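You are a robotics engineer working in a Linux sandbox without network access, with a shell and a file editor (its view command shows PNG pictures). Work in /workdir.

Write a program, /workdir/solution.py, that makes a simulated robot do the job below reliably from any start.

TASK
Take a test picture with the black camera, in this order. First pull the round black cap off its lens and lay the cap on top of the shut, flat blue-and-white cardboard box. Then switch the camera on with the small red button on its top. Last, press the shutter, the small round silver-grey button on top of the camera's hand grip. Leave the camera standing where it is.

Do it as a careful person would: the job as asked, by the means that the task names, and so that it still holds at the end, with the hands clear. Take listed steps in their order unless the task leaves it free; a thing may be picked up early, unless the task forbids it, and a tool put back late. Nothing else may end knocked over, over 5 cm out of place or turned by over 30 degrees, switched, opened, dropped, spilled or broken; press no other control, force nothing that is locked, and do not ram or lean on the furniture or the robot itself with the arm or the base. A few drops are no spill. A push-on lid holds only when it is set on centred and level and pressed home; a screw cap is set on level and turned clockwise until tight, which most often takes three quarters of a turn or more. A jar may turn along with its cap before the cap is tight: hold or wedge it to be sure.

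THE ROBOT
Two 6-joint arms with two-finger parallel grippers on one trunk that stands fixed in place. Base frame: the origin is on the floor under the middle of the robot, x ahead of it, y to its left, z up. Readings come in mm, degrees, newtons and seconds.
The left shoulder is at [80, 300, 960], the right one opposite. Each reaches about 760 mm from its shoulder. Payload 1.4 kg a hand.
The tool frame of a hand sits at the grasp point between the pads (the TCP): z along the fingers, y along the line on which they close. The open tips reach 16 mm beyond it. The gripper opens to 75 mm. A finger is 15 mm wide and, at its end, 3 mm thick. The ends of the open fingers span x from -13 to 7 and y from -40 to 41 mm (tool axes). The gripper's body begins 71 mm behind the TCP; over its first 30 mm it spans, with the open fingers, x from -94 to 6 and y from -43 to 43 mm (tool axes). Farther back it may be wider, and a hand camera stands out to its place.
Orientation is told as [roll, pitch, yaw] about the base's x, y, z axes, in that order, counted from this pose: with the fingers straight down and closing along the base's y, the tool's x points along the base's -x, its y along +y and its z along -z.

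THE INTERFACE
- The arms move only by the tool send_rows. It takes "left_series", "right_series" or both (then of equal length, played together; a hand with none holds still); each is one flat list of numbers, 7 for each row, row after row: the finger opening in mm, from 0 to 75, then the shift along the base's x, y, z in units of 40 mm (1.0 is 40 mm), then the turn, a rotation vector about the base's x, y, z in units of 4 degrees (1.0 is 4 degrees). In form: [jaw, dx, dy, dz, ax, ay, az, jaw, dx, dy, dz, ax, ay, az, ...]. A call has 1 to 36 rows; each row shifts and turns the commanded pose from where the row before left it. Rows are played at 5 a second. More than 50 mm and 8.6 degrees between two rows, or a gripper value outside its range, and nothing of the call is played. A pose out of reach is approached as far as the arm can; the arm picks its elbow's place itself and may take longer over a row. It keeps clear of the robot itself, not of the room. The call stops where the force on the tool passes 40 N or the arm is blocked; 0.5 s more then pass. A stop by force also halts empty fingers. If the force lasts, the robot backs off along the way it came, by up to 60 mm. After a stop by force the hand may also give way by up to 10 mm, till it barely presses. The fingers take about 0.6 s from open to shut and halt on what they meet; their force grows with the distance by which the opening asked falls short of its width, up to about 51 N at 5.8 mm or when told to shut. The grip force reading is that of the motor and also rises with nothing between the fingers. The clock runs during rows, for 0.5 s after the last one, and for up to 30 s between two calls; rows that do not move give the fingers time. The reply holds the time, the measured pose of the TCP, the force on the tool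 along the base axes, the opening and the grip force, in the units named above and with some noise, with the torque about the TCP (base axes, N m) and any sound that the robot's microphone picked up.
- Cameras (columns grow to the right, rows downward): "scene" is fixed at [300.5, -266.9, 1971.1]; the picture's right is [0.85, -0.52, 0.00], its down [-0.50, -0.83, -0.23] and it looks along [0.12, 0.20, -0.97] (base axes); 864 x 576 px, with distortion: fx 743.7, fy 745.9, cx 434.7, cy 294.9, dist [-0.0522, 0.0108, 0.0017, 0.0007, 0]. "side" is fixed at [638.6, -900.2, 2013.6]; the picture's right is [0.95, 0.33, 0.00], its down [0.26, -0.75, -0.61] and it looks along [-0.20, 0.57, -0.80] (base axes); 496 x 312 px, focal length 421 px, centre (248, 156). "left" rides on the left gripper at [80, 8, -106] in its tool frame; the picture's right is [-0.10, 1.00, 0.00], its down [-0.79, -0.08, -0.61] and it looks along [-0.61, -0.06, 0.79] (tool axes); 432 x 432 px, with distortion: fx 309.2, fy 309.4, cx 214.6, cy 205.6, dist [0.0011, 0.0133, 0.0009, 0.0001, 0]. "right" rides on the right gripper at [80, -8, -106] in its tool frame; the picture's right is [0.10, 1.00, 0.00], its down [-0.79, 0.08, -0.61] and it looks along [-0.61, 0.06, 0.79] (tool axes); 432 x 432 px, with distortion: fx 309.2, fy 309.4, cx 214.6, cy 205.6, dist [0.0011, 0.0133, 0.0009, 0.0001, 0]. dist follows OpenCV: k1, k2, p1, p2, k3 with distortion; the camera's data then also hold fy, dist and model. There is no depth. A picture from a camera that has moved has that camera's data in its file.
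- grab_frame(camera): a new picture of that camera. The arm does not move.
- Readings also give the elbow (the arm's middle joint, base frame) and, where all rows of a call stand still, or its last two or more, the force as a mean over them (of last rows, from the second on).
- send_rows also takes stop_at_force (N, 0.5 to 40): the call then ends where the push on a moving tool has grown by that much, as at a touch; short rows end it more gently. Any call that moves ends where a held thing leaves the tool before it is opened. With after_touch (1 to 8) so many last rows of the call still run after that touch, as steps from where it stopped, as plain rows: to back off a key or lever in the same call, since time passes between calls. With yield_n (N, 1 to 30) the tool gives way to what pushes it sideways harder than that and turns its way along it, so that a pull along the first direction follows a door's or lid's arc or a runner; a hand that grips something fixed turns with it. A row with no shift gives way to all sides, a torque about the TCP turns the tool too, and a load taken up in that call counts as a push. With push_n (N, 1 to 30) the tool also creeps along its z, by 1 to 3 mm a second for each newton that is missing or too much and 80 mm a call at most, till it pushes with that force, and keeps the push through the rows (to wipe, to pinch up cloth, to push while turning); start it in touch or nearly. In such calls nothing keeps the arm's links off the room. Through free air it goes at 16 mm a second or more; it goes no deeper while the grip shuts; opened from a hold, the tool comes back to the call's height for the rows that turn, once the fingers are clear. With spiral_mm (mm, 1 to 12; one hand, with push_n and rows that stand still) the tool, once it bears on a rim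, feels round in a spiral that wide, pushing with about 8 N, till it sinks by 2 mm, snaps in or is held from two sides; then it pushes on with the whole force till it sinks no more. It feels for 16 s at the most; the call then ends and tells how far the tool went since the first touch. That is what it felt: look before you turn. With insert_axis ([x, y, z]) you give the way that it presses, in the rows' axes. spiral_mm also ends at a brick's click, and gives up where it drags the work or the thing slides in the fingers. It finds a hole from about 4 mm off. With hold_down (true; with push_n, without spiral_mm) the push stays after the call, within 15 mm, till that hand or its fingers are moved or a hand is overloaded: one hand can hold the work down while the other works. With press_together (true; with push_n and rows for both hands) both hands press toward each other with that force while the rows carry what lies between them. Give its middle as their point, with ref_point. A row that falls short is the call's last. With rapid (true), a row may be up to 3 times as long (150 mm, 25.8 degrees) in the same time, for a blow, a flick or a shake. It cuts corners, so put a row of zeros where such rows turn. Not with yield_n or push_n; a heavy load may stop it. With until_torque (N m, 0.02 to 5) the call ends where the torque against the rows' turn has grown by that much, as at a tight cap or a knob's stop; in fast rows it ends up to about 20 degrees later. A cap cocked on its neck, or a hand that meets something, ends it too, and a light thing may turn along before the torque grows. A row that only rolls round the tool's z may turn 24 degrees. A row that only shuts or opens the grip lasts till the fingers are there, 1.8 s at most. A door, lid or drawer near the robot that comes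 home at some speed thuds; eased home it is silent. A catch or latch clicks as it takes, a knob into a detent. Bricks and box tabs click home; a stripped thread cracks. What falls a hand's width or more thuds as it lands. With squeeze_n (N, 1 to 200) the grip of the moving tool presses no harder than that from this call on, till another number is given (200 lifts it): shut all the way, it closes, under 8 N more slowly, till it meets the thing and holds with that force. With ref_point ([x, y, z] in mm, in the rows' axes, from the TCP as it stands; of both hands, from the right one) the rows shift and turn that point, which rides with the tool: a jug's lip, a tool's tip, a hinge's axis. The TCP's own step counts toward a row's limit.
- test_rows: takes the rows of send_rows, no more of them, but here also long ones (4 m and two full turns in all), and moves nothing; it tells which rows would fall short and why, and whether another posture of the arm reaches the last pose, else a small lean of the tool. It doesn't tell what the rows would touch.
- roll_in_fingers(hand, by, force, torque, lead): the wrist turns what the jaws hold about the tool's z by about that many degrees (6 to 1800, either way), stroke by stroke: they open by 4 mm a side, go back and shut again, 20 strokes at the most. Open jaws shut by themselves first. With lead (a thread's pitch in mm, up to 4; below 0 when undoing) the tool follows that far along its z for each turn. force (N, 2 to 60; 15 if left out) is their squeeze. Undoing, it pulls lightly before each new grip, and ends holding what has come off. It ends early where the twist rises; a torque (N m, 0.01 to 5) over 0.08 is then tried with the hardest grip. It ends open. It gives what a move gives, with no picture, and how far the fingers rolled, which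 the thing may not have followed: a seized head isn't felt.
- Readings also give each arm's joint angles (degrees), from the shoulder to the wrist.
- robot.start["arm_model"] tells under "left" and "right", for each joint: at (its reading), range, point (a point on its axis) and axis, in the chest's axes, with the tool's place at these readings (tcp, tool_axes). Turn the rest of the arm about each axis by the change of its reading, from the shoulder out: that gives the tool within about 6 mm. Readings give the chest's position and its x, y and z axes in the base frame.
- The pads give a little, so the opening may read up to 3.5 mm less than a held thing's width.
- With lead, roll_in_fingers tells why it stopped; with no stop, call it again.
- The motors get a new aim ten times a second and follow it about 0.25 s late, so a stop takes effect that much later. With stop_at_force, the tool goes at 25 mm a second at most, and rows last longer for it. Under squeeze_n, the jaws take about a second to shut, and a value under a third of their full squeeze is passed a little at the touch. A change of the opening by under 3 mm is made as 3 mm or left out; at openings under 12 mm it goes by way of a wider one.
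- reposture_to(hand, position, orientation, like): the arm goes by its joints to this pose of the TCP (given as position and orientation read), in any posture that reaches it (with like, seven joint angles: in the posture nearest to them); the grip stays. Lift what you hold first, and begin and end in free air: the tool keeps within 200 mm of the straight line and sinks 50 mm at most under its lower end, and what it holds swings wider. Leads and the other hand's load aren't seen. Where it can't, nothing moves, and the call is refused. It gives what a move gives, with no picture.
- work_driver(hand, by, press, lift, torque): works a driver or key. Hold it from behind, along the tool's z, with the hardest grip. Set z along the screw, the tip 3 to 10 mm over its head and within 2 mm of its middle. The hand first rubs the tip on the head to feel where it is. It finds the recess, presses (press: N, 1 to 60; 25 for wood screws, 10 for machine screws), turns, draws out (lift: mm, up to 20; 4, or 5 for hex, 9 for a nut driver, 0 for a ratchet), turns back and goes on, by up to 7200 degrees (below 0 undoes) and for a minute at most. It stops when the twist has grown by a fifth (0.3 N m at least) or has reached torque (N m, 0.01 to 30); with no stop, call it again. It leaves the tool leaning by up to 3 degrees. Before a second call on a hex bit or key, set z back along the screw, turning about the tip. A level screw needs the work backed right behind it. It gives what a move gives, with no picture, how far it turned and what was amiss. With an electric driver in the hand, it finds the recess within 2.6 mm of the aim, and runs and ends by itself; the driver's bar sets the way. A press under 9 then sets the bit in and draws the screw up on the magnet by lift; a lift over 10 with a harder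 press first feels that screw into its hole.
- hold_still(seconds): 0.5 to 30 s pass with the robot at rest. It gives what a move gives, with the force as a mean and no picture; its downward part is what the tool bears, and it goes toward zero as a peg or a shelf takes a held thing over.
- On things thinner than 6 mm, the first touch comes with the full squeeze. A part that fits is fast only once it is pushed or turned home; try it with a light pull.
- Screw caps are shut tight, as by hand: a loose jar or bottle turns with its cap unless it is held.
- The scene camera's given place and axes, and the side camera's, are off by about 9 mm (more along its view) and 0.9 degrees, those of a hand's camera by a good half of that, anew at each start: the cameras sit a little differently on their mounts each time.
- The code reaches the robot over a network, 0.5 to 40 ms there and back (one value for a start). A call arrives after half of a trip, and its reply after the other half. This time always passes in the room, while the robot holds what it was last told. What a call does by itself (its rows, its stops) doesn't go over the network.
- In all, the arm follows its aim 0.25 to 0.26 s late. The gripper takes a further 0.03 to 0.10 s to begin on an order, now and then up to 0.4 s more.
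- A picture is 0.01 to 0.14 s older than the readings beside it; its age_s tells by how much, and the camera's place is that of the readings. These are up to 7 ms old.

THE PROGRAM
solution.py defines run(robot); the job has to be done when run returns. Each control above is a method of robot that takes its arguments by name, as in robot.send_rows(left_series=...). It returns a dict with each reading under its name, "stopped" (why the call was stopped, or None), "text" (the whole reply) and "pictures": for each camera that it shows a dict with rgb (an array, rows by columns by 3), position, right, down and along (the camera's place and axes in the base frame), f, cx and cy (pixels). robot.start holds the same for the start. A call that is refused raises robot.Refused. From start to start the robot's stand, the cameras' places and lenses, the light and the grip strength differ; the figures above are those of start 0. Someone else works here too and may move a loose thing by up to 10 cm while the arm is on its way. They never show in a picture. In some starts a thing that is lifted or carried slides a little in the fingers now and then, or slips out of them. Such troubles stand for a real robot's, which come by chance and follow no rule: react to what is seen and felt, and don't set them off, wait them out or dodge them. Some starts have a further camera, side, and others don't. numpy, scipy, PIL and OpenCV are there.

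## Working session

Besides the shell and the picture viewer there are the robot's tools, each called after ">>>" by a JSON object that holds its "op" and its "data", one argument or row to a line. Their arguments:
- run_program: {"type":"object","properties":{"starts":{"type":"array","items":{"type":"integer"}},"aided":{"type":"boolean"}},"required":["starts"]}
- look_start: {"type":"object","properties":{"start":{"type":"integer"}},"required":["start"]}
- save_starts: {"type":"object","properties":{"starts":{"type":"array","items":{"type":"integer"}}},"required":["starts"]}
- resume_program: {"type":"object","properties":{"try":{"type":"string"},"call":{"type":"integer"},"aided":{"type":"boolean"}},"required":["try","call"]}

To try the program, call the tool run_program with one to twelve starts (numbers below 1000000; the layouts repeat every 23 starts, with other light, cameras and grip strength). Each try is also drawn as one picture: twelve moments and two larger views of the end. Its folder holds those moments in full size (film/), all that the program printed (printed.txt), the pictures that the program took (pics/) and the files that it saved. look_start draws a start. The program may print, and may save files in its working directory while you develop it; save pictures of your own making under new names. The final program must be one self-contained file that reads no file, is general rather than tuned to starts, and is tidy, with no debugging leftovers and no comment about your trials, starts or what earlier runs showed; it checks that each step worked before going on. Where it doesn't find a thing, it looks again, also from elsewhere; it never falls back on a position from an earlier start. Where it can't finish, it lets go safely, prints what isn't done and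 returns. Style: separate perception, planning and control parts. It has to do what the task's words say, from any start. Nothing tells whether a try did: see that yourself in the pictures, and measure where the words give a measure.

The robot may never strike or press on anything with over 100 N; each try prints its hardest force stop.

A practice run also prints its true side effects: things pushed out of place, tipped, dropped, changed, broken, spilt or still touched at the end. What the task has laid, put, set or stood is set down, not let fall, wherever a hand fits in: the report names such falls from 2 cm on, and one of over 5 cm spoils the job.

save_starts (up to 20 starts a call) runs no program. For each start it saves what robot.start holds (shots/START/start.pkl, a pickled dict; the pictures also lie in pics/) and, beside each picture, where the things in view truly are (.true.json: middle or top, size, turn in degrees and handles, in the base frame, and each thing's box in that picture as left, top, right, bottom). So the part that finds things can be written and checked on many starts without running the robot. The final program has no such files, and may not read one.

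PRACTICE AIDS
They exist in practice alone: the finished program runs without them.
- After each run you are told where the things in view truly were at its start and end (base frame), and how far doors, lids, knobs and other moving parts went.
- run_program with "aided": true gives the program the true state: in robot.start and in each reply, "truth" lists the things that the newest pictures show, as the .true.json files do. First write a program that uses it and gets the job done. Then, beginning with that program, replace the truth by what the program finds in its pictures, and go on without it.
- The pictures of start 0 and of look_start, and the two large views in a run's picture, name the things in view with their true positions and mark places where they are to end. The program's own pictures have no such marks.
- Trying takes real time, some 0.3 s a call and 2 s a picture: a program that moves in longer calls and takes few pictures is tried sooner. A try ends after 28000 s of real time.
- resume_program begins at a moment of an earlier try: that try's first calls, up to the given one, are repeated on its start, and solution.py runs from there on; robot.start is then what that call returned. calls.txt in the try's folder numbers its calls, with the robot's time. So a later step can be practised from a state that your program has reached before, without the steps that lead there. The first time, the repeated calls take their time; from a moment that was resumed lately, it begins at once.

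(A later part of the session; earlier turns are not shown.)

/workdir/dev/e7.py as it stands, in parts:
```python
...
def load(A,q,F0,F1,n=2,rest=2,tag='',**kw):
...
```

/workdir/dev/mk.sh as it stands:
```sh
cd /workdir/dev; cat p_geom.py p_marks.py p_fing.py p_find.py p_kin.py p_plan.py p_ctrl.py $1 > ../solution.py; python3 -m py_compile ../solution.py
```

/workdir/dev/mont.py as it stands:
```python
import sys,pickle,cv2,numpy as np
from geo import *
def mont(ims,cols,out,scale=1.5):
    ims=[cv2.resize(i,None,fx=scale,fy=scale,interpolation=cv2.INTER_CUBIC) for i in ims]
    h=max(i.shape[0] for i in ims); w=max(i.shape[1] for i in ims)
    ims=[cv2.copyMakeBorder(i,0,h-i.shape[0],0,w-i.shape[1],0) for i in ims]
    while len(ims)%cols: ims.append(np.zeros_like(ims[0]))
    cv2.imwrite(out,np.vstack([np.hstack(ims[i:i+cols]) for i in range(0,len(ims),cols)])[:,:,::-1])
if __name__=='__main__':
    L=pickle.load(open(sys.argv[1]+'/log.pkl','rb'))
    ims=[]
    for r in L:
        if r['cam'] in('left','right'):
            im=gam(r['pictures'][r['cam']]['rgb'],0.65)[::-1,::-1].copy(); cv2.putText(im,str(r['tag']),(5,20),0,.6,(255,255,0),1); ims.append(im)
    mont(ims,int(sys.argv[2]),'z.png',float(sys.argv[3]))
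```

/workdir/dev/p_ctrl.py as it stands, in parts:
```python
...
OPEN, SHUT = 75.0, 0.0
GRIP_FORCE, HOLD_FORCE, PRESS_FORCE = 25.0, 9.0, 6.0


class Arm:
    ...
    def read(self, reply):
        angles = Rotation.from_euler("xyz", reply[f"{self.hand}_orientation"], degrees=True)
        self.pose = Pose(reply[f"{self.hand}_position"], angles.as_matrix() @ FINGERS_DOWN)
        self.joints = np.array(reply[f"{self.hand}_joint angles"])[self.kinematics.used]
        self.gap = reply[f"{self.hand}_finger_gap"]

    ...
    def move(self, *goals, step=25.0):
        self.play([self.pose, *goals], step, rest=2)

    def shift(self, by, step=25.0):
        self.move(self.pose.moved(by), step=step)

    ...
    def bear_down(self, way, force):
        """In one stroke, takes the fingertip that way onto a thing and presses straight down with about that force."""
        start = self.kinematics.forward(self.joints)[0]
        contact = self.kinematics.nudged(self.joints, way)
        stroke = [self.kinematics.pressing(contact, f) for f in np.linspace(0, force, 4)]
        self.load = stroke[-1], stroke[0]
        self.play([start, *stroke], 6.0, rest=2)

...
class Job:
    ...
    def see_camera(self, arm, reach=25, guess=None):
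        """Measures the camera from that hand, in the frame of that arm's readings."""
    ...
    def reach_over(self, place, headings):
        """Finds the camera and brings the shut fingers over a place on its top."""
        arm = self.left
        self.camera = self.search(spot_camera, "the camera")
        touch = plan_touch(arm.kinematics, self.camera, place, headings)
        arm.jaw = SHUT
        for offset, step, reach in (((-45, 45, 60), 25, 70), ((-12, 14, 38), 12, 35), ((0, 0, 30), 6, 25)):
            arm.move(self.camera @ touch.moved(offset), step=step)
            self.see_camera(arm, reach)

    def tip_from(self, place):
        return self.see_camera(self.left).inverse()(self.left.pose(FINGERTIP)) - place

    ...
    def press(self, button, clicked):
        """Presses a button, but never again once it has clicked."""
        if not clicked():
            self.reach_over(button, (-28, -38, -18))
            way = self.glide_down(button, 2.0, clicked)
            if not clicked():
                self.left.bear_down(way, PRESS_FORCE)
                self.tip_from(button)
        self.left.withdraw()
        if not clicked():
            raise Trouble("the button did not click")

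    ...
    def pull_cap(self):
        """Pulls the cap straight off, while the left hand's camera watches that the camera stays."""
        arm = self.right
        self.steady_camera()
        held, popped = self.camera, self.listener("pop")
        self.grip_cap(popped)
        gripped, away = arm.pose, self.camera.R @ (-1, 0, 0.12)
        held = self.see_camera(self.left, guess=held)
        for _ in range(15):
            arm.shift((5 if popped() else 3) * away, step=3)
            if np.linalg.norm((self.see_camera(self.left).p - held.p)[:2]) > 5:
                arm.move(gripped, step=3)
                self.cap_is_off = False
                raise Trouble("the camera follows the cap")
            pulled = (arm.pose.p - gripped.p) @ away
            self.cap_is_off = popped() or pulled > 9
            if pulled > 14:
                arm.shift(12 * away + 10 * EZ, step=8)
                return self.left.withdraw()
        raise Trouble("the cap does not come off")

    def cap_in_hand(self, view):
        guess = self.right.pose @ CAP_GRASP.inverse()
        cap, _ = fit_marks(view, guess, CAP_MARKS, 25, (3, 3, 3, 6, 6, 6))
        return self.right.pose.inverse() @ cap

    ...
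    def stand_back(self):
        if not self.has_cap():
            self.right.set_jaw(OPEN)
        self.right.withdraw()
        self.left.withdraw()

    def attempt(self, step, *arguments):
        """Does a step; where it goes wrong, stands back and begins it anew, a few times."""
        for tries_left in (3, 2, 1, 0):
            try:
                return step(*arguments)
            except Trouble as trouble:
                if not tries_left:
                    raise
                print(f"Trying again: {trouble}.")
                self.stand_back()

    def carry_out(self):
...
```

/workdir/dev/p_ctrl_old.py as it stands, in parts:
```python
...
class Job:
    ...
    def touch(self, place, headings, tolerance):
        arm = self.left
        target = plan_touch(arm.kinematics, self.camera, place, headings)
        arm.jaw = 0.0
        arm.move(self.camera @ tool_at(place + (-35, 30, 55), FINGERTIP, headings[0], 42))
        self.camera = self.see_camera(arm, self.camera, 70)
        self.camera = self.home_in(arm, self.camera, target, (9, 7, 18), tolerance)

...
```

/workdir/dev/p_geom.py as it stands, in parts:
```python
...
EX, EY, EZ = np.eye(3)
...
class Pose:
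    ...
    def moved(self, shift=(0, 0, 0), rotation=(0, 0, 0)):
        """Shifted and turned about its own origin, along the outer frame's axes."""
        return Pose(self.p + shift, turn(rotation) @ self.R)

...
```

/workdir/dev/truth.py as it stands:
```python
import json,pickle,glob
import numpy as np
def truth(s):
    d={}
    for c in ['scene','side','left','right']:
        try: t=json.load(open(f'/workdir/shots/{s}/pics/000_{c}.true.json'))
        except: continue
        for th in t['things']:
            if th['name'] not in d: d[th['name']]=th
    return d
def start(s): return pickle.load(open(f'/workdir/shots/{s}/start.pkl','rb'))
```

```bash
cd /workdir; ls runs | tail -20; cd dev; cat sm.py nt.sh vp.py; python3 sm.py 019; ls ../runs/019_*/ | head -30
```

```text
010_start2
010_start6
011_start0
011_start1
011_start2
012_start2
013_start2
014_start2
015_start0
016_start40
016_start41
016_start42
016_start47
017_start47
018_start49
018_start50
018_start51
018_start53
019_start49
019_start52
import sys,glob,re
for d in sorted(sum([glob.glob(f'/workdir/runs/{a}_*') for a in sys.argv[1:]],[])):
    try: t=open(d+'/notes.txt').read()
    except: continue
    ff=re.findall(r'fit_fingers \(\(\[(.*?)\]\), (?:np.float64\()?([\d.]+)',t)
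    nm=[int(x) for x in re.findall(r'fit_marks .*, (\d+)\)\n',t)]
    shut=re.findall(r'corner (\[.*?\]) shut',t); gaps=re.findall(r'grip_cap/set_jaw.*gap ([\d.]+)',t)
    tips=re.findall(r'tip (\[.*?\])\n[^\n]*withdraw/lift_off',t)
    print(d.split('/')[-1],'fing',[(re.sub(r'[ ]+','',a),b) for a,b in ff],'marks<4',sum(n<4 for n in nm),'=4',sum(n==4 for n in nm),'\n    home',len(re.findall(r'r [^ ]*home_in t',t)),'shut',shut,gaps,'pull',len(re.findall('pull_cap/shift',t)),'pop',t.count('pop'),'low',len(re.findall('lower_to_rest',t)),'settle',len(re.findall('l press/glide_down/nudge t',t)),tips,'clicks',[x.split('/')[-1] for x in re.findall(r' ([\w/]+) t .*click',t)],set(re.findall(r'thud|crack|stopped|held thing',t)) or '')
# usage: nt.sh run from to [extra grep -v]
awk -v a=$2 -v b=$3 '/^[0-9]+ /{n=$1} n>=a&&n<=b' /workdir/runs/$1/notes.txt | grep -v '^  *File\|^    [a-zA-Z~]\|^  *~\|^Traceback' | grep -v "^[0-9]*   pic" | grep -v "${4:-zzzz}" | sed -e 's/np.float64//; s/[(),]//g; s/ t [0-9.]* at//; s/fit_marks/fm/; s/  */ /g; s/\[ /[/g; s/ \]/]/g' | cut -c1-165
import sys,pickle
from mont import *
run=sys.argv[1]; ns=[int(x) for x in sys.argv[2].split(',')]
L=pickle.load(open(f'../runs/{run}/log.pkl','rb')); ims=[]
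for r in L:
    if r['n'] in ns:
        im=gam(r['pictures'][r['cam']]['rgb'],.65)
        im=(im[::-1,::-1] if r['cam'] in('left','right') else cv2.resize(im,None,fx=432/im.shape[0],fy=432/im.shape[0])).copy()
        cv2.putText(im,r['tag'],(5,20),0,.6,(255,255,0),1); ims.append(im)
w=int(sys.argv[3]) if len(sys.argv)>3 else 1730
rows=[[]]
for im in ims:
    if sum(i.shape[1] for i in rows[-1])+im.shape[1]>w: rows.append([])
    rows[-1].append(im)
rows=[np.hstack(r) for r in rows]; W=max(r.shape[1] for r in rows)
cv2.imwrite('z.png',np.vstack([cv2.copyMakeBorder(r,0,0,0,W-r.shape[1],0) for r in rows])[:,:,::-1])
019_start49 fing [('-2.6,3.4,5.5', '0.77'), ('3.5,-4.3,7.3', '0.47'), ('3.6,-4.6,7.2', '0.55')] marks<4 2 =4 4 
    home 4 shut ['[2.  0.  0.4]'] ['57.7'] pull 5 pop 1 low 7 settle 8 ['[-0.8  0.4 -2.4]', '[-0.9  0.8 -2.3]'] clicks ['bear_down', 'bear_down'] 
019_start52 fing [('-1.8,-0.1,5.8', '0.76'), ('-3.3,-0.9,8.2', '0.54'), ('-3.4,-0.9,8.3', '0.58')] marks<4 2 =4 3 
    home 7 shut ['[ 0.  0. -1.]'] ['57.8'] pull 5 pop 1 low 7 settle 8 ['[-0.4  0.9 -1.7]', '[-0.1 -0.6 -1.8]'] clicks ['bear_down', 'bear_down'] 
../runs/019_start49/:
calls.txt
film
film.png
log.pkl
notes.txt
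pics
printed.txt
solution.py

../runs/019_start52/:
calls.txt
film
film.png
log.pkl
notes.txt
pics
printed.txt
solution.py
```

View /workdir/start0/pics/000_scene.png

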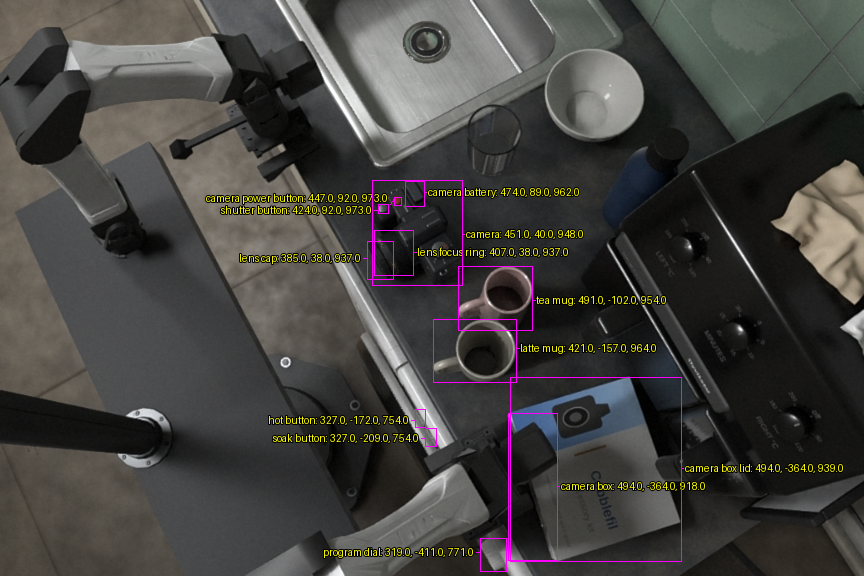

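View /workdir/runs/019_start52/film.png

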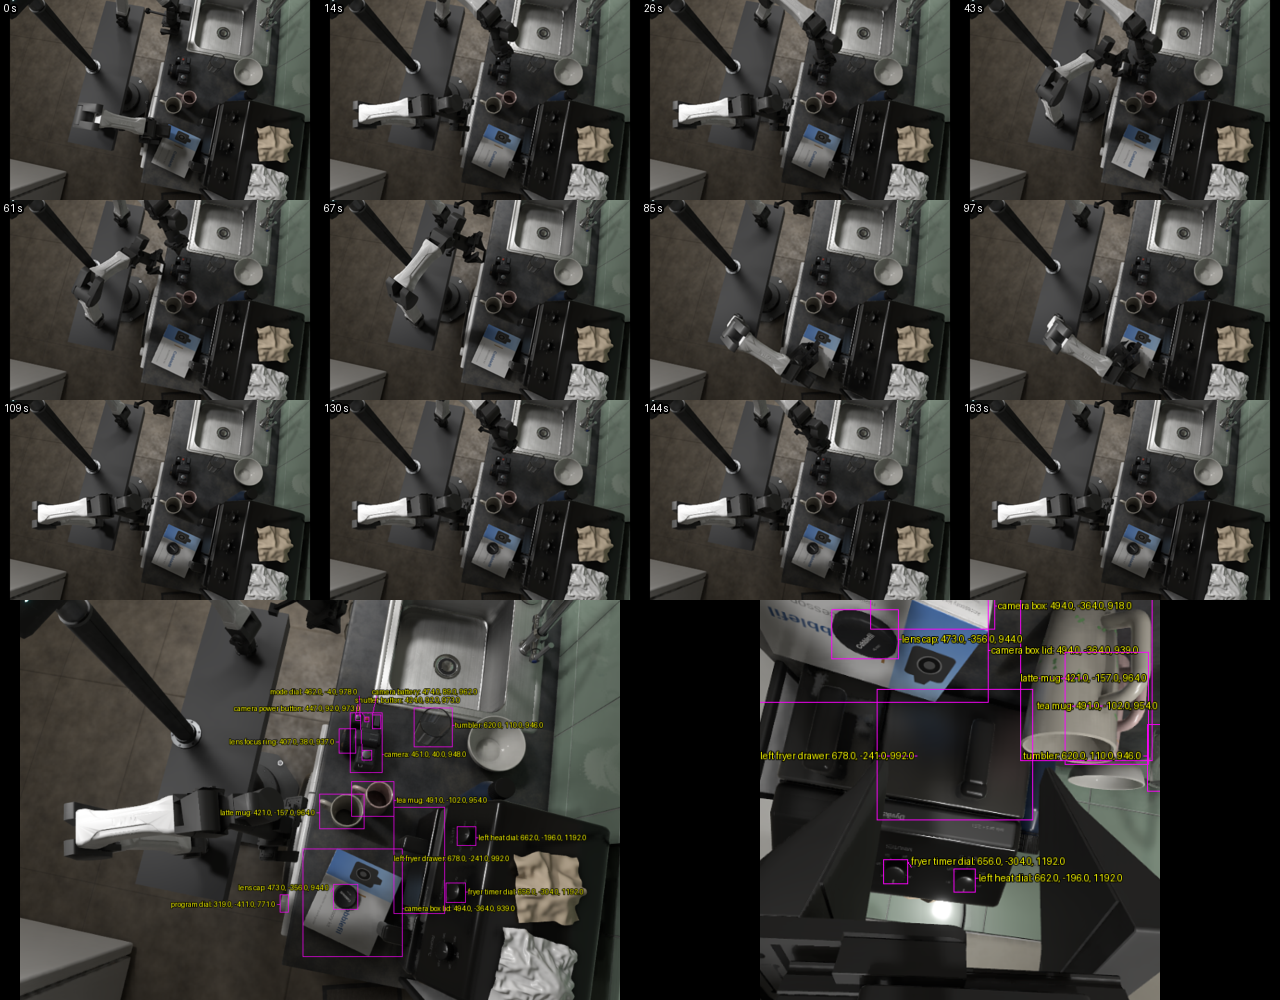

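```bash
cd /workdir/dev; sh nt.sh 019_start52 0 200 | head -150
```

```text
1 l [329.6 249.7 1089.9] F [2.3 1.2 2.] gap 74.9 q [15. -26. 108. 54. 100. 11.] 
 fit_fingers [-1.8 -0.1 5.8] 0.76
3 r [329.5 -250.4 1088.7] F [1.7 -0.7 2.4] gap 74.9 q [15. -26. 107. 55. 100. 11.] 
 fit_fingers [-3.3 -0.9 8.2] 0.54
 spot_camera [379.6 35.9 937.] [0. 0. 0.]
6 l pull_cap/steady_camera/reach_over [397.4 86.8 1071.1] F [-3.9 1.5 -3.2] gap 0.0 q [28. 6. 82. 56. 74. -22.] 
 fm [381.1 33.9 937.3] [-1.8 0.4 0.3] 7
8 l pull_cap/steady_camera/reach_over [432.2 58. 1050.3] F [-4.8 2.2 -2.5] gap 0.0 q [29. 16. 75. 54. 73. -20.] 
 fm [381.5 34.9 938.3] [-1.8 0.2 0.2] 5
10 l pull_cap/steady_camera/reach_over [445.6 42.5 1042.6] F [-1.3 1.8 -1.7] gap 0.0 q [30. 19. 73. 51. 73. -20.] 
 fm [381.8 35.6 939.1] [-2.7 -0.2 -0.3] 4
 fm [381.7 35.9 939.4] [-2.8 -0.3 -0.3] 4
 tip [0.9 -1.9 28.4]
13 l pull_cap/steady_camera/glide_down/nudge [446.8 41.9 1038.2] F [-1.8 1.7 -0.1] gap 0.0 q [30. 20. 73. 51. 73. -20.] 
 fm [381.8 36.2 939.1] [-2.8 -0.3 -0.3] 4
 tip [1.6 -2.5 24.4]
15 l pull_cap/steady_camera/glide_down/nudge [445.5 43.2 1032.5] F [-2.7 2.1 -0.2] gap 0.0 q [30. 21. 73. 52. 73. -19.] 
 fm [381.8 35.6 938.5] [-2.8 0. -0.2] 5
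 tip [-0.6 -0.1 19.6]
17 l pull_cap/steady_camera/glide_down/nudge [445.8 43. 1025.6] F [-2.7 0.4 -1.1] gap 0.0 q [30. 22. 73. 52. 73. -19.] 
 fm [382.4 35.8 938.5] [-2.9 -0.1 -0.2] 5
 tip [-0.8 -0.2 12.6]
19 l pull_cap/steady_camera/glide_down/nudge [446.3 42.3 1017.8] F [-2.8 1.1 -2.] gap 0.0 q [30. 23. 73. 52. 73. -19.] 
 fm [382.7 35.7 938.4] [-2.9 -0.1 -0.2] 5
 tip [-0.7 -0.2 4.5]
21 l pull_cap/steady_camera/bear_down [446.3 43.8 1009.4] F [-4. 1.8 6.4] gap 0.0 q [30. 24. 73. 53. 74. -19.] 
 fm [382.6 36.9 936.5] [-2.4 0.4 -0.] 6
 tip [-1.6 0.7 -1.3]
23 r pull_cap/grip_cap [306.5 37.7 957.6] F [-0.3 -0.1 1.5] gap 74.9 q [70. 14. 106. 30. 145. 54.] 
 fit_fingers [-3.4 -0.9 8.3] 0.58
 fm [382.9 42.3 931.] [5.2 1. -1.] 8
 corner [-59.2 -3.4 25.] 
26 r pull_cap/grip_cap/home_in [335.7 42.9 935.] F [-0.5 -1.3 1.7] gap 74.9 q [65. 16. 111. 16. 141. 51.] 
 fm [385.7 40. 932.8] [5.3 0.7 -0.7] 6
 corner [-32.8 2.5 0.5] 
28 r pull_cap/grip_cap/home_in [356. 39.9 932.7] F [-1.3 0.4 1.9] gap 74.9 q [62. 16. 111. 12. 138. 47.] 
 fm [386.6 39.9 934.7] [5.3 0.6 -0.8] 6
 corner [-13.2 -0.4 -3.2] 
30 r pull_cap/grip_cap/home_in [365.1 36.6 930.8] F [-2.6 -2.2 -0.1] gap 74.9 q [61. 17. 110. 11. 137. 46.] 
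 fm [387.1 39.9 935.5] [5.4 0.4 -0.9] 6
 corner [-4.6 -3.8 -5.7] 
32 r pull_cap/grip_cap/home_in [371.6 41.7 938.7] F [-1.8 -2.1 0.4] gap 74.9 q [60. 18. 109. 11. 137. 45.] 
 fm [386.4 40.9 935.5] [5.3 0.5 -0.8] 5
 corner [2.5 1.1 2.] 
34 r pull_cap/grip_cap/home_in [371.4 41.9 938.6] F [0.1 -1.5 0.] gap 74.9 q [60. 18. 109. 11. 137. 45.] 
 fm [386. 41. 935.4] [5.3 0.5 -0.8] 5
 corner [2.6 1.2 1.9] 
36 r pull_cap/grip_cap/home_in [370.1 41.9 937.4] F [0.6 1.1 1.4] gap 74.9 q [60. 18. 109. 11. 137. 45.] 
 fm [385.3 41.7 935.7] [5.4 0.5 -0.6] 5
 corner [2.1 0.4 0.7] 
38 r pull_cap/grip_cap/home_in [367.9 41.2 935.9] F [-0.3 -3.6 0.4] gap 74.9 q [61. 18. 109. 12. 137. 46.] 
 fm [384.6 41.9 935.3] [5.4 0.4 -0.5] 5
 corner [0.2 -0.8 -0.5] 
40 r pull_cap/grip_cap/home_in/nudge [367.5 41.6 935.7] F [-0.7 -2.7 0.6] gap 74.9 q [61. 18. 109. 12. 137. 46.] 
 fm [384.5 41.9 935.2] [5.4 0.5 -0.5] 6
 corner [-0.1 -0.4 -0.7] 
42 r pull_cap/grip_cap/set_jaw [368.1 41.3 935.4] F [0. -1.5 0.6] gap 57.8 q [61. 18. 109. 11. 137. 46.] 
 fm [385.3 41.2 935.4] [5.3 0.5 -0.7] 5
 corner [0. 0. -1.] shut
 fm [382.8 36.9 936.6] [-2.5 0.3 -0.] 6
45 r pull_cap/shift [367.2 41.8 935.5] F [0.6 -0.3 0.6] gap 57.8 q [61. 18. 109. 11. 137. 46.] 
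 fm [382.8 36.9 936.6] [-2.4 0.3 -0.] 6
47 r pull_cap/shift [364.4 42.1 935.] F [1.6 0.3 0.2] gap 57.8 q [61. 18. 109. 12. 138. 46.] pop
 fm [382.8 36.9 936.5] [-2.5 0.3 0.] 6
49 r pull_cap/shift [357.9 42.7 931.7] F [2.6 3.4 0.2] gap 57.8 q [62. 18. 110. 13. 138. 47.] 
 fm [382.8 37. 936.6] [-2.4 0.3 0.1] 6
51 r pull_cap/shift [352.4 42.5 930.1] F [2.4 3.4 -0.4] gap 57.8 q [63. 17. 110. 14. 138. 48.] 
 fm [382.8 36.9 936.5] [-2.5 0.2 0.] 6
53 r pull_cap/shift [338.4 39.6 936.8] F [0.5 1.6 -1.8] gap 57.8 q [64. 16. 110. 18. 139. 50.] 
54 l pull_cap/withdraw/lift_off [447.4 42.7 1031.7] F [-0.8 0.2 -0.9] gap 0.0 q [30. 24. 67. 57. 74. -19.] 
55 l pull_cap/withdraw/shift [441.4 48.4 1069.5] F [-5.4 2.6 -4.1] gap 0.0 q [29. 25. 57. 66. 74. -19.] 
56 l pull_cap/withdraw/swing [411.4 70.4 1086.7] F [3.9 -1.1 2.8] gap 0.0 q [30. 5. 83. 48. 80. -10.] 
57 l pull_cap/withdraw/swing [331.9 248. 1093.7] F [1.6 -0.8 2.4] gap 0.0 q [16. -26. 107. 54. 101. 11.] 
 fm [355.1 40. 937.2] [4.3 2.7 -2.] 3
59 r lay_cap [338.6 40.2 1098.8] F [-0.8 -4.6 -2.7] gap 57.8 q [64. 12. 77. 52. 139. 50.] 
 spot_box [482. -365. 940.] [0. 0. -14.]
 plan_set_down [458.2 -359.4 960.9] [-147.6 -72.1 -39.3]
61 r lay_cap [415.9 -353. 1086.6] F [-3.6 0.9 -2.4] gap 57.8 q [-5. -9. 97. 47. 101. 10.] 
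62 r lay_cap/swing [460.1 -359.6 993.8] F [-2.8 2.9 -1.] gap 57.8 q [-25. 16. 93. 62. 63. 105.] 
 fm [461. -361.7 976.9] [95.8 44.5 -95.8] 3
 spot_box [497. -371. 940.] [0. 0. -18.]
 plan_set_down [473.7 -363.9 961.6] [-147.3 -70.9 -38.8]
64 r lay_cap/swing [472.8 -362.3 991.5] F [-4.4 2.9 -1.] gap 57.8 q [-25. 19. 89. 63. 62. 106.] 
65 r lay_cap [475.4 -364. 985.2] F [0.1 0.5 2.5] gap 57.8 q [-25. 20. 90. 62. 62. 106.] 
66 r lay_cap/lower_to_rest/nudge [475.6 -364.5 978.7] F [-1. 0.5 0.8] gap 57.8 q [-25. 21. 90. 61. 62. 106.] 
67 r lay_cap/lower_to_rest/nudge [475.9 -364.6 974.7] F [0.7 0.4 1.1] gap 57.8 q [-25. 21. 90. 61. 62. 106.] 
68 r lay_cap/lower_to_rest/nudge [475.9 -364.6 970.1] F [-0.4 1.3 1.8] gap 57.8 q [-25. 22. 90. 61. 62. 106.] 
69 r lay_cap/lower_to_rest/nudge [476.5 -363.2 967.4] F [-3.1 1.8 -0.3] gap 57.8 q [-25. 23. 90. 61. 61. 106.] 
70 r lay_cap/lower_to_rest/nudge [476.9 -362.8 966.8] F [-2.4 2.8 1.5] gap 57.8 q [-25. 23. 90. 61. 61. 106.] 
71 r lay_cap/lower_to_rest/nudge [477.7 -362.2 966.6] F [-2.9 1.6 2.4] gap 57.8 q [-25. 23. 90. 61. 60. 106.] 
72 r lay_cap/lower_to_rest/nudge [478.1 -362.2 967.2] F [2.3 -1.5 2.7] gap 57.8 q [-25. 23. 89. 62. 60. 106.] 
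73 r lay_cap/set_jaw [477.3 -362.4 964.2] F [-1. 1.1 0.4] gap 74.6 q [-25. 23. 90. 61. 60. 106.] 
74 r lay_cap/shift [475.8 -361.9 977.5] F [-1.2 0.4 -1.7] gap 74.6 q [-25. 23. 87. 65. 61. 106.] 
75 r lay_cap/withdraw/shift [472.6 -367.1 1012.4] F [1. 0.1 -1.9] gap 74.6 q [-26. 23. 79. 74. 61. 106.] 
76 r lay_cap/withdraw/swing [432.8 -363.8 1092.7] F [3.3 -0.6 2.6] gap 74.6 q [-7. -4. 91. 49. 97. 8.] 
77 r lay_cap/withdraw/swing [332. -249.6 1094.5] F [1.5 0.8 1.4] gap 74.6 q [15. -26. 108. 54. 101. 10.] 
 spot_box [485. -366. 940.] [0. 0. -14.]
 lies_on_lid True
 spot_camera [379.6 35.9 937.] [0. 0. 0.]
80 l press/reach_over [386.3 143.1 1048.1] F [-3.1 0.5 -2.3] gap 0.0 q [26. -3. 97. 49. 90. -1.] 
 fm [383.8 33.9 937.8] [-2.1 0.2 0.4] 7
82 l press/reach_over [429.5 107.6 1030.4] F [-3.4 2.5 -2.3] gap 0.0 q [27. 6. 92. 43. 88. -0.] 
 fm [384.1 34.3 938.4] [-2. 0.1 0.6] 7
84 l press/reach_over [441.2 92.9 1022.1] F [-3.8 1.5 -2.2] gap 0.0 q [28. 10. 91. 41. 88. 1.] 
 fm [384.4 34.8 938.2] [-1.9 0.1 0.6] 7
 fm [384.4 34.8 938.1] [-1.9 0.1 0.6] 7
 tip [-0.7 -1.8 30.4]
87 l press/glide_down/nudge [444. 93. 1016.8] F [0.1 0.5 1.] gap 0.0 q [28. 11. 90. 41. 89. 2.] 
 fm [384.5 35.4 938.2] [-2. 0.1 0.6] 7
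 tip [1.8 -1.8 25.1]
89 l press/glide_down/nudge [442.9 93.5 1012.2] F [-3. 1.1 -1.] gap 0.0 q [28. 11. 90. 41. 89. 2.] 
 fm [384.9 35.4 938.] [-2. 0.1 0.6] 7
 tip [0.3 -0.9 20.6]
91 l press/glide_down/nudge [442.8 93.8 1005.1] F [1.8 -0.5 1.4] gap 0.0 q [28. 12. 90. 42. 89. 2.] 
 fm [385.1 35.5 938.3] [-2. 0.1 0.7] 7
 tip [-0. -0.8 13.4]
93 l press/glide_down/nudge [443.2 94.1 998.7] F [-1.4 1.2 0.3] gap 0.0 q [28. 13. 90. 42. 89. 2.] 
 fm [385.5 36.3 938.] [-2. 0.1 0.7] 7
 tip [-0.4 -0.6 7.]
95 l press/bear_down [443.6 95.6 988.8] F [-1.5 0.3 5.2] gap 0.0 q [28. 14. 90. 42. 89. 2.] click
 fm [385.5 36.7 936.6] [-1.9 0.3 0.6] 6
 tip [-0.4 0.9 -1.7]
97 l press/withdraw/lift_off [443.4 96.1 1007.9] F [0.5 -0.8 -0.1] gap 0.0 q [28. 14. 86. 46. 89. 2.] 
98 l press/withdraw/shift [436.5 98.7 1039.3] F [-0.3 -0.2 -2.9] gap 0.0 q [28. 14. 78. 54. 89. 2.] 
99 l press/withdraw/swing [402.1 116.8 1094.2] F [2.3 -1.4 1.9] gap 0.0 q [25. -2. 90. 48. 81. -9.] 
100 l press/withdraw/swing [331.7 248.4 1093.6] F [0.7 -1.2 1.6] gap 0.0 q [15. -26. 107. 54. 100. 10.] 
 spot_camera [379.6 35.9 937.] [0. 0. 0.]
102 l press/reach_over [366. 142.2 1049.7] F [-2.3 2.1 -3.1] gap 0.0 q [28. -8. 101. 49. 91. 0.] 
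 fm [383.3 34. 937.3] [-2. 0.3 0.4] 7
104 l press/reach_over [405. 108.8 1027.8] F [-2.9 2.6 -2.2] gap 0.0 q [28. 2. 98. 42. 89. 1.] 
 fm [383.6 34.6 937.8] [-2.1 0.2 0.4] 7
106 l press/reach_over [418.1 93.2 1021.5] F [-2.3 2.8 -1.5] gap 0.0 q [29. 5. 95. 40. 89. 2.] 
 fm [384.1 34.8 937.3] [-2. 0.2 0.6] 7
 fm [384.1 34.8 937.4] [-2. 0.1 0.6] 7
 tip [-0.6 -1.4 30.4]
109 l press/glide_down/nudge [420.6 92.5 1018.2] F [-1.3 1.6 0.] gap 0.0 q [29. 6. 95. 40. 89. 3.] 
 fm [384.3 35.2 937.8] [-1.9 0.3 0.7] 7
 tip [1.6 -2.3 26.7]
111 l press/glide_down/nudge [420.2 93.8 1010.3] F [-3.1 2.4 -3.] gap 0.0 q [30. 7. 95. 41. 90. 3.] 
 fm [384.4 35.2 937.6] [-2. 0.2 0.6] 7
 tip [0.9 -0.7 19.3]
113 l press/glide_down/nudge [419.9 93.9 1005.7] F [-1. 1. 1.1] gap 0.0 q [30. 8. 95. 41. 90. 3.] 
 fm [384.5 35.5 937.5] [-1.9 0.2 0.8] 7
 tip [0.2 -0.3 14.6]
115 l press/glide_down/nudge [419.5 94. 997.9] F [-2.1 1.8 -1.] gap 0.0 q [30. 9. 95. 41. 90. 3.] 
 fm [384.5 35.6 937.4] [-2. 0.2 0.7] 6
 tip [-0.6 -0. 6.6]
117 l press/bear_down [419.9 94.3 989.] F [-1.9 0.7 5.] gap 0.0 q [29. 10. 95. 42. 90. 3.] click
 fm [384.4 37.3 936.5] [-1.8 0.2 0.9] 5
 tip [-0.1 -0.6 -1.8]
```

```bash
cd /workdir/dev; python3 - <<'E'
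import pickle
L=pickle.load(open('../runs/018_start49/log.pkl','rb'))
print([(r['n'],r['cam'],r['tag'].split()[-1]) for r in L][-30:])
E
cat t_find.py | head -40; cat ../runs/018_start49/printed.txt
```

```text
[(95, 'left', 'pull_cap'), (97, 'left', 'pull_cap'), (98, 'left', 'pull_cap'), (100, 'left', 'pull_cap'), (102, 'left', 'pull_cap'), (104, 'left', 'pull_cap'), (106, 'left', 'pull_cap'), (108, 'left', 'pull_cap'), (110, 'right', 'pull_cap'), (111, 'right', 'pull_cap'), (113, 'right', 'pull_cap'), (115, 'right', 'pull_cap'), (116, 'right', 'pull_cap'), (125, 'scene', 'pull_cap'), (127, 'left', 'pull_cap'), (129, 'left', 'pull_cap'), (131, 'left', 'pull_cap'), (132, 'left', 'pull_cap'), (134, 'left', 'pull_cap'), (136, 'left', 'pull_cap'), (138, 'left', 'pull_cap'), (140, 'left', 'pull_cap'), (142, 'left', 'pull_cap'), (144, 'right', 'pull_cap'), (145, 'right', 'pull_cap'), (147, 'right', 'pull_cap'), (149, 'right', 'pull_cap'), (151, 'right', 'pull_cap'), (153, 'right', 'pull_cap'), (154, 'right', 'pull_cap')]
import sys,time
src=''.join(open(f).read() for f in('p_geom.py','p_marks.py','p_find.py'))
src=src.replace("    if best is None or rated(best) < 0.72","    DBG.append(sorted([round(float(rated(p)),2) for p in poses])[::-1])\n    if best is None or rated(best) < 0.72").replace("    global SC","    DBG.append(round(float(score),2))\n    global SC")
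DBG=[]; exec(src)
from truth import *
from multiprocessing import Pool
np.set_printoptions(precision=0,suppress=True,linewidth=200)
cv2.setNumThreads(1)
def one(s):
    st=start(s); t=truth(s); v=View(st['pictures'][sys.argv[1]]); DBG.clear()
    t0=time.time(); c=spot_camera(v); t1=time.time(); b=spot_box(v); t2=time.time()
    return f"{s} cam {None if c is None else (c.p-t['lens cap']['centre'],round(c.heading))} box {None if b is None else (b.p-t['camera box']['centre'],round(b.heading))} {DBG} {t1-t0:.1f} {t2-t1:.1f}".replace('array','')
with Pool(2) as p: print('\n'.join(p.map(one,range(16))))
Trying again: the camera is not where it was.
Trying again: the camera is not where it was.
Trying again: the camera is not where it was.
EXC Trouble('the camera is not where it was') (769, 'see_camera')
```

```bash
cd /workdir/dev; python3 vp.py 018_start49 125,110,111,113,116 1300
```

```text
(no output)
```

View /workdir/dev/z.png

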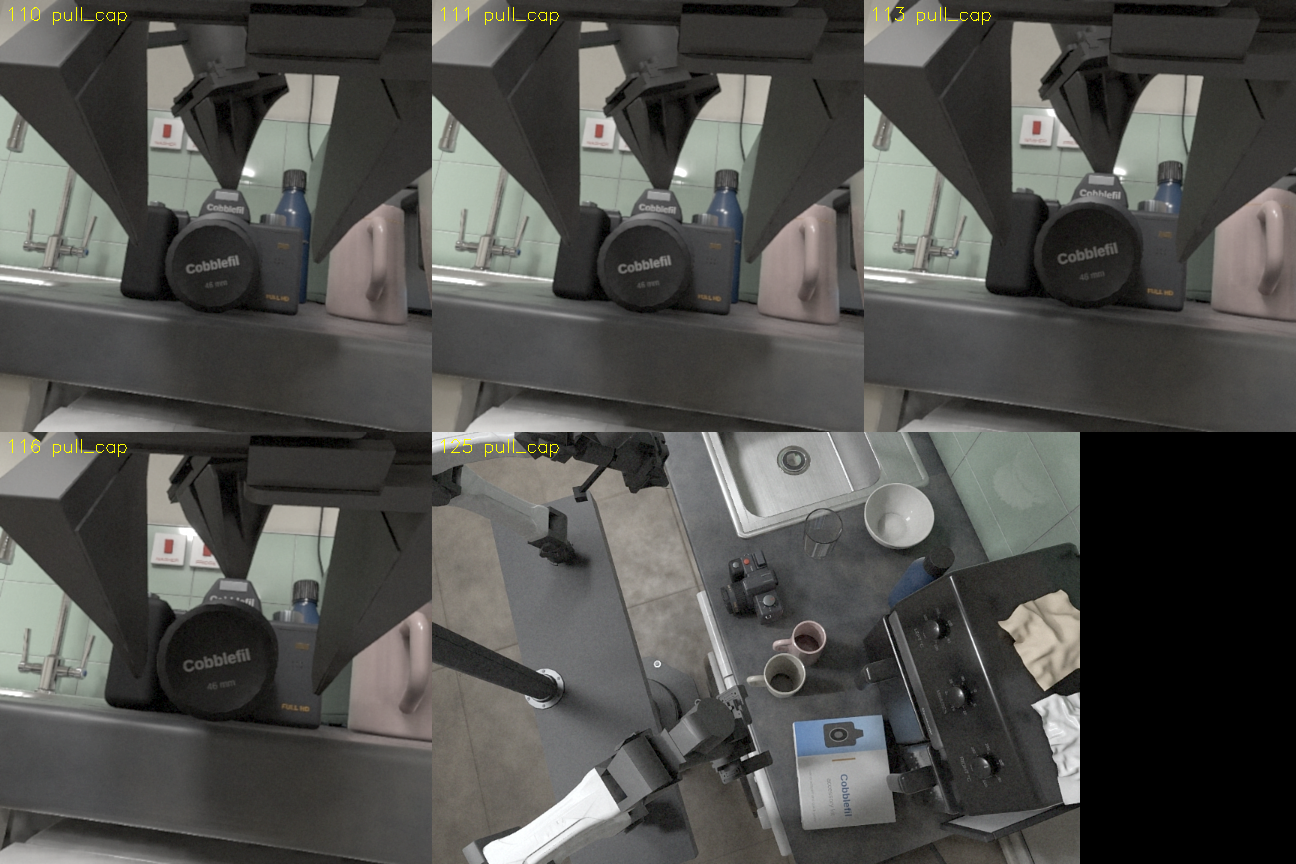

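```bash
cd /workdir/dev; cp p_ctrl.py p_ctrl_019.py; cp p_plan.py p_plan_019.py; cp p_find.py p_find_019.py; python3 - <<'E'
s=open('p_ctrl.py').read()
def rep(a,b):
    global s
    assert s.count(a)==1,a
    s=s.replace(a,b)
rep("""        for offset, step, reach in (((-45, 45, 60), 25, 70), ((-12, 14, 38), 12, 35), ((0, 0, 30), 6, 25)):
            arm.move(self.camera @ touch.moved(offset), step=step)
            self.see_camera(arm, reach)
""","""        arm.move(self.camera @ touch.moved((-45, 45, 60)))
        arm.move(self.see_camera(arm, 70) @ touch.moved((-12, 14, 38)), step=12)
        arm.move(self.see_camera(arm, 35) @ touch.moved((0, 0, 30)), step=6)
""")
rep("""                self.left.bear_down(way, PRESS_FORCE)
                self.tip_from(button)
""","""                self.left.bear_down(way, PRESS_FORCE)
""")
rep("""        gripped, away = arm.pose, self.camera.R @ (-1, 0, 0.12)
""","""        gripped, away = arm.pose, -self.camera.R[:, 0]
""")
rep("""            arm.shift((5 if popped() else 3) * away, step=3)
""","""            arm.shift(5 * away + 2.5 * EZ if popped() else 3 * away + 0.4 * EZ, step=3)
""")
rep("25, (3, 3, 3, 6, 6, 6))","35, (6, 6, 6, 8, 8, 8))")
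rep("""        for tries_left in (3, 2, 1, 0):
            try:
                return step(*arguments)
            except Trouble as trouble:
                if not tries_left:
                    raise
                print(f"Trying again: {trouble}.")
                self.stand_back()
""","""        for count in range(1, ATTEMPTS + 1):
            try:
                if count > 1:
                    self.stand_back()
                return step(*arguments)
            except Trouble as trouble:
                if count == ATTEMPTS:
                    raise
                print(f"Trying again: {trouble}.")
""")
rep("25.0, 9.0, 6.0\n","25.0, 9.0, 6.0\nATTEMPTS = 5\n")
open('p_ctrl.py','w').write(s)
E
sh mk.sh d_wrap.py
```

```text
(no output)
```

>>> {"op": "run_program", "data": {
  "starts": [54,55,56,57,58,59,60,61,62,63,64,65]
}}

```text
start 54: the program ran to its end; ended at 166 s after 112 calls; force stops 0; side effects: none; picture: runs/020_start54/film.png
truly, at the start (base frame, mm): lens focus ring middle [457.0, -12.0, 937.0], turned to 0.0 degrees (shut 0.0, open 90.0); camera box middle [544.0, -414.0, 918.0], turned -104.0 degrees; camera power button middle [497.0, 42.0, 973.0], slid to -0.0 (shut 0.0, open 2.0); shutter button middle [474.0, 42.0, 973.0], slid to -0.0 (shut 0.0, open 2.0); rinse button middle [377.0, -296.0, 754.0], slid to -0.0 (shut 0.0, open 2.0); start button middle [377.0, -339.0, 756.0], slid to -0.0 (shut 0.0, open 2.0); soak button middle [377.0, -259.0, 754.0], slid to -0.0 (shut 0.0, open 2.0); washer power button middle [377.0, -376.0, 768.0], slid to -0.0 (shut 0.0, open 2.0); hot button middle [377.0, -222.0, 754.0], slid to -0.0 (shut 0.0, open 2.0); program dial middle [369.0, -461.0, 771.0],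 turned to 0.0 degrees (shut 0.0, open 324.0); latte mug middle [471.0, -207.0, 964.0], turned 166.0 degrees; camera box lid middle [544.0, -414.0, 939.0], turned to -0.0 degrees (shut 0.0, open 150.0); tea mug middle [541.0, -152.0, 954.0], turned 167.0 degrees; soap drawer middle [442.0, -46.0, 791.0], slid to 0.0 (shut 0.0, open 190.0); lens cap middle [435.0, -12.0, 937.0], turned -90.0 degrees; mode dial middle [512.0, -54.0, 978.0], turned to 0.0 degrees (shut 0.0, open 200.0)
truly, at the end (base frame, mm): lens focus ring middle [457.0, -12.0, 937.0], turned to 0.0 degrees (shut 0.0, open 90.0); camera box middle [544.0, -414.0, 918.0], turned -104.0 degrees; camera power button middle [497.0, 42.0, 973.0], slid to -0.0 (shut 0.0, open 2.0); shutter button middle [474.0, 42.0, 973.0], slid to -0.0 (shut 0.0, open 2.0); latte mug middle [471.0, -207.0, 964.0], turned 166.0 degrees; tea mug middle [541.0, -152.0, 954.0], turned 167.0 degrees; lens cap middle [519.0, -408.0, 944.0], turned 138.0 degrees; mode dial middle [512.0, -54.0, 978.0], turned to 0.0 degrees (shut 0.0, open 200.0); camera box lid middle [544.0, -414.0, 939.0], turned to -0.0 degrees (shut 0.0, open 150.0); camera battery middle [525.0, 39.0, 962.0], turned -90.0 degrees; camera middle [501.0, -10.0, 948.0], turned -90.0 degrees; washer power button middle [377.0, -376.0, 768.0], slid to -0.0 (shut 0.0, open 2.0); soap drawer middle [442.0, -46.0, 791.0], slid to 0.0 (shut 0.0, open 190.0); program dial middle [369.0, -461.0, 771.0], turned to 0.0 degrees (shut 0.0, open 324.0); left heat dial middle [712.0, -246.0, 1192.0], turned to 0.0 degrees (shut 0.0, open 300.0); fryer timer dial middle [706.0, -354.0, 1192.0], turned to 0.0 degrees (shut 0.0, open 300.0)
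truly, parts that move: lens focus ring turns from 0 (shut) to 90 (open) degrees: 0 at the start, 0 to 0 on the way, 0 at the end; camera power button slides from 0 (shut) to 2 (open) mm: -0 at the start, -0 to 2 on the way, -0 at the end; shutter button slides from 0 (shut) to 2 (open) mm: -0 at the start, -0 to 2 on the way, -0 at the end; rinse button slides from 0 (shut) to 2 (open) mm: -0 at the start, -0 to -0 on the way, -0 at the end; start button slides from 0 (shut) to 2 (open) mm: -0 at the start, -0 to -0 on the way, -0 at the end; soak button slides from 0 (shut) to 2 (open) mm: -0 at the start, -0 to -0 on the way, -0 at the end; washer power button slides from 0 (shut) to 2 (open) mm: -0 at the start, -0 to -0 on the way, -0 at the end; hot button slides from 0 (shut) to 2 (open) mm: -0 at the start, -0 to -0 on the way, -0 at the end

start 55: the program ran to its end; ended at 100 s after 63 calls; force stops 0; side effects: none; picture: runs/020_start55/film.png
truly, at the start (base frame, mm): lens focus ring middle [457.0, -62.0, 937.0], turned to 0.0 degrees (shut 0.0, open 90.0); camera box middle [544.0, -464.0, 918.0], turned -104.0 degrees; camera power button middle [497.0, -8.0, 973.0], slid to -0.0 (shut 0.0, open 2.0); shutter button middle [474.0, -8.0, 973.0], slid to -0.0 (shut 0.0, open 2.0); soak button middle [377.0, -309.0, 754.0], slid to -0.0 (shut 0.0, open 2.0); hot button middle [377.0, -272.0, 754.0], slid to -0.0 (shut 0.0, open 2.0); rinse button middle [377.0, -346.0, 754.0], slid to -0.0 (shut 0.0, open 2.0); start button middle [377.0, -389.0, 756.0], slid to -0.0 (shut 0.0, open 2.0); washer power button middle [377.0, -426.0, 768.0], slid to -0.0 (shut 0.0, open 2.0); latte mug middle [471.0, -257.0, 964.0], turned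 166.0 degrees; program dial middle [369.0, -511.0, 771.0], turned to 0.0 degrees (shut 0.0, open 324.0); soap drawer middle [442.0, -96.0, 791.0], slid to 0.0 (shut 0.0, open 190.0); tea mug middle [541.0, -202.0, 954.0], turned 167.0 degrees; lens cap middle [435.0, -62.0, 937.0], turned -90.0 degrees; camera box lid middle [544.0, -464.0, 939.0], turned to -0.0 degrees (shut 0.0, open 150.0); mode dial middle [512.0, -104.0, 978.0], turned to 0.0 degrees (shut 0.0, open 200.0)
truly, at the end (base frame, mm): lens focus ring middle [457.0, -62.0, 937.0], turned to 0.0 degrees (shut 0.0, open 90.0); camera box middle [544.0, -464.0, 918.0], turned -104.0 degrees; camera power button middle [497.0, -8.0, 973.0], slid to -0.0 (shut 0.0, open 2.0); mode dial middle [512.0, -104.0, 978.0], turned to 0.0 degrees (shut 0.0, open 200.0); camera battery middle [524.0, -11.0, 962.0], turned -90.0 degrees; camera middle [501.0, -60.0, 948.0], turned -90.0 degrees; lens cap middle [435.0, -62.0, 937.0], turned -90.0 degrees; tea mug middle [541.0, -202.0, 954.0], turned 167.0 degrees; latte mug middle [471.0, -257.0, 964.0], turned 166.0 degrees; tumbler middle [670.0, 10.0, 946.0], turned -90.0 degrees; soap drawer middle [442.0, -96.0, 791.0], slid to 0.0 (shut 0.0, open 190.0); drink bottle middle [800.0, -172.0, 1018.0], turned -70.0 degrees; bottle cap middle [800.0, -172.0, 1122.0], turned -70.0 degrees; camera box lid middle [544.0, -464.0, 939.0], turned to -0.0 degrees (shut 0.0, open 150.0); left heat dial middle [712.0, -296.0, 1192.0], turned to 0.0 degrees (shut 0.0, open 300.0); cereal bowl middle [840.0, -5.0, 934.0], turned -90.0 degrees
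truly, parts that move: lens focus ring turns from 0 (shut) to 90 (open) degrees: 0 at the start, 0 to 0 on the way, 0 at the end; camera power button slides from 0 (shut) to 2 (open) mm: -0 at the start, -0 to -0 on the way, -0 at the end; shutter button slides from 0 (shut) to 2 (open) mm: -0 at the start, -0 to -0 on the way, -0 at the end; soak button slides from 0 (shut) to 2 (open) mm: -0 at the start, -0 to -0 on the way, -0 at the end; hot button slides from 0 (shut) to 2 (open) mm: -0 at the start, -0 to -0 on the way, -0 at the end; rinse button slides from 0 (shut) to 2 (open) mm: -0 at the start, -0 to -0 on the way, -0 at the end; start button slides from 0 (shut) to 2 (open) mm: -0 at the start, -0 to -0 on the way, -0 at the end; washer power button slides from 0 (shut) to 2 (open) mm: -0 at the start, -0 to -0 on the way, -0 at the end
Trying again: the camera is not where it was.
Trying again: the camera is not where it was.
Trying again: the camera is not where it was.
Trying again: the camera is not where it was.
EXC Trouble('the camera is not where it was') (774, 'see_camera')

start 56: the program ran to its end; ended at 97 s after 60 calls; force stops 0; side effects: none; picture: runs/020_start56/film.png
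truly, at the start (base frame, mm): lens focus ring middle [457.0, -12.0, 937.0], turned to 0.0 degrees (shut 0.0, open 90.0); camera box middle [544.0, -414.0, 918.0], turned -104.0 degrees; camera power button middle [497.0, 42.0, 973.0], slid to -0.0 (shut 0.0, open 2.0); shutter button middle [474.0, 42.0, 973.0], slid to -0.0 (shut 0.0, open 2.0); rinse button middle [377.0, -296.0, 754.0], slid to -0.0 (shut 0.0, open 2.0); start button middle [377.0, -339.0, 756.0], slid to -0.0 (shut 0.0, open 2.0); soak button middle [377.0, -259.0, 754.0], slid to -0.0 (shut 0.0, open 2.0); washer power button middle [377.0, -376.0, 768.0], slid to -0.0 (shut 0.0, open 2.0); hot button middle [377.0, -222.0, 754.0], slid to -0.0 (shut 0.0, open 2.0); program dial middle [369.0, -461.0, 771.0], turned to 0.0 degrees (shut 0.0, open 324.0); latte mug middle [471.0, -207.0, 964.0], turned 166.0 degrees; camera box lid middle [544.0, -414.0, 939.0], turned to -0.0 degrees (shut 0.0, open 150.0); tea mug middle [541.0, -152.0, 954.0], turned 167.0 degrees; soap drawer middle [442.0, -46.0, 791.0], slid to 0.0 (shut 0.0, open 190.0); lens cap middle [435.0, -12.0, 937.0], turned -90.0 degrees; mode dial middle [512.0, -54.0, 978.0], turned to 0.0 degrees (shut 0.0, open 200.0)
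truly, at the end (base frame, mm): lens focus ring middle [457.0, -12.0, 937.0], turned to 0.0 degrees (shut 0.0, open 90.0); camera box middle [544.0, -414.0, 918.0], turned -104.0 degrees; mode dial middle [512.0, -54.0, 978.0], turned to 0.0 degrees (shut 0.0, open 200.0); camera battery middle [524.0, 39.0, 962.0], turned -90.0 degrees; camera middle [501.0, -10.0, 948.0], turned -90.0 degrees; lens cap middle [435.0, -12.0, 937.0], turned -90.0 degrees; tea mug middle [541.0, -152.0, 954.0], turned 167.0 degrees; latte mug middle [471.0, -207.0, 964.0], turned 166.0 degrees; tumbler middle [670.0, 60.0, 946.0], turned -90.0 degrees; soap drawer middle [442.0, -46.0, 791.0], slid to 0.0 (shut 0.0, open 190.0); camera box lid middle [544.0, -414.0, 939.0], turned to -0.0 degrees (shut 0.0, open 150.0); drink bottle middle [800.0, -122.0, 1018.0], turned -70.0 degrees; bottle cap middle [800.0, -122.0, 1122.0], turned -70.0 degrees; left heat dial middle [712.0, -246.0, 1192.0], turned to 0.0 degrees (shut 0.0, open 300.0); program dial middle [369.0, -461.0, 771.0], turned to 0.0 degrees (shut 0.0, open 324.0); cereal bowl middle [840.0, 45.0, 934.0], turned -90.0 degrees
truly, parts that move: lens focus ring turns from 0 (shut) to 90 (open) degrees: 0 at the start, 0 to 0 on the way, 0 at the end; camera power button slides from 0 (shut) to 2 (open) mm: -0 at the start, -0 to -0 on the way, -0 at the end; shutter button slides from 0 (shut) to 2 (open) mm: -0 at the start, -0 to -0 on the way, -0 at the end; rinse button slides from 0 (shut) to 2 (open) mm: -0 at the start, -0 to -0 on the way, -0 at the end; start button slides from 0 (shut) to 2 (open) mm: -0 at the start, -0 to -0 on the way, -0 at the end; soak button slides from 0 (shut) to 2 (open) mm: -0 at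 the start, -0 to -0 on the way, -0 at the end; washer power button slides from 0 (shut) to 2 (open) mm: -0 at the start, -0 to -0 on the way, -0 at the end; hot button slides from 0 (shut) to 2 (open) mm: -0 at the start, -0 to -0 on the way, -0 at the end
Trying again: the camera is not where it was.
Trying again: the camera is not where it was.
Trying again: the camera is not where it was.
Trying again: the camera is not where it was.
EXC Trouble('the camera is not where it was') (774, 'see_camera')

start 57: the program ran to its end; ended at 158 s after 108 calls; force stops 0; side effects: none; picture: runs/020_start57/film.png
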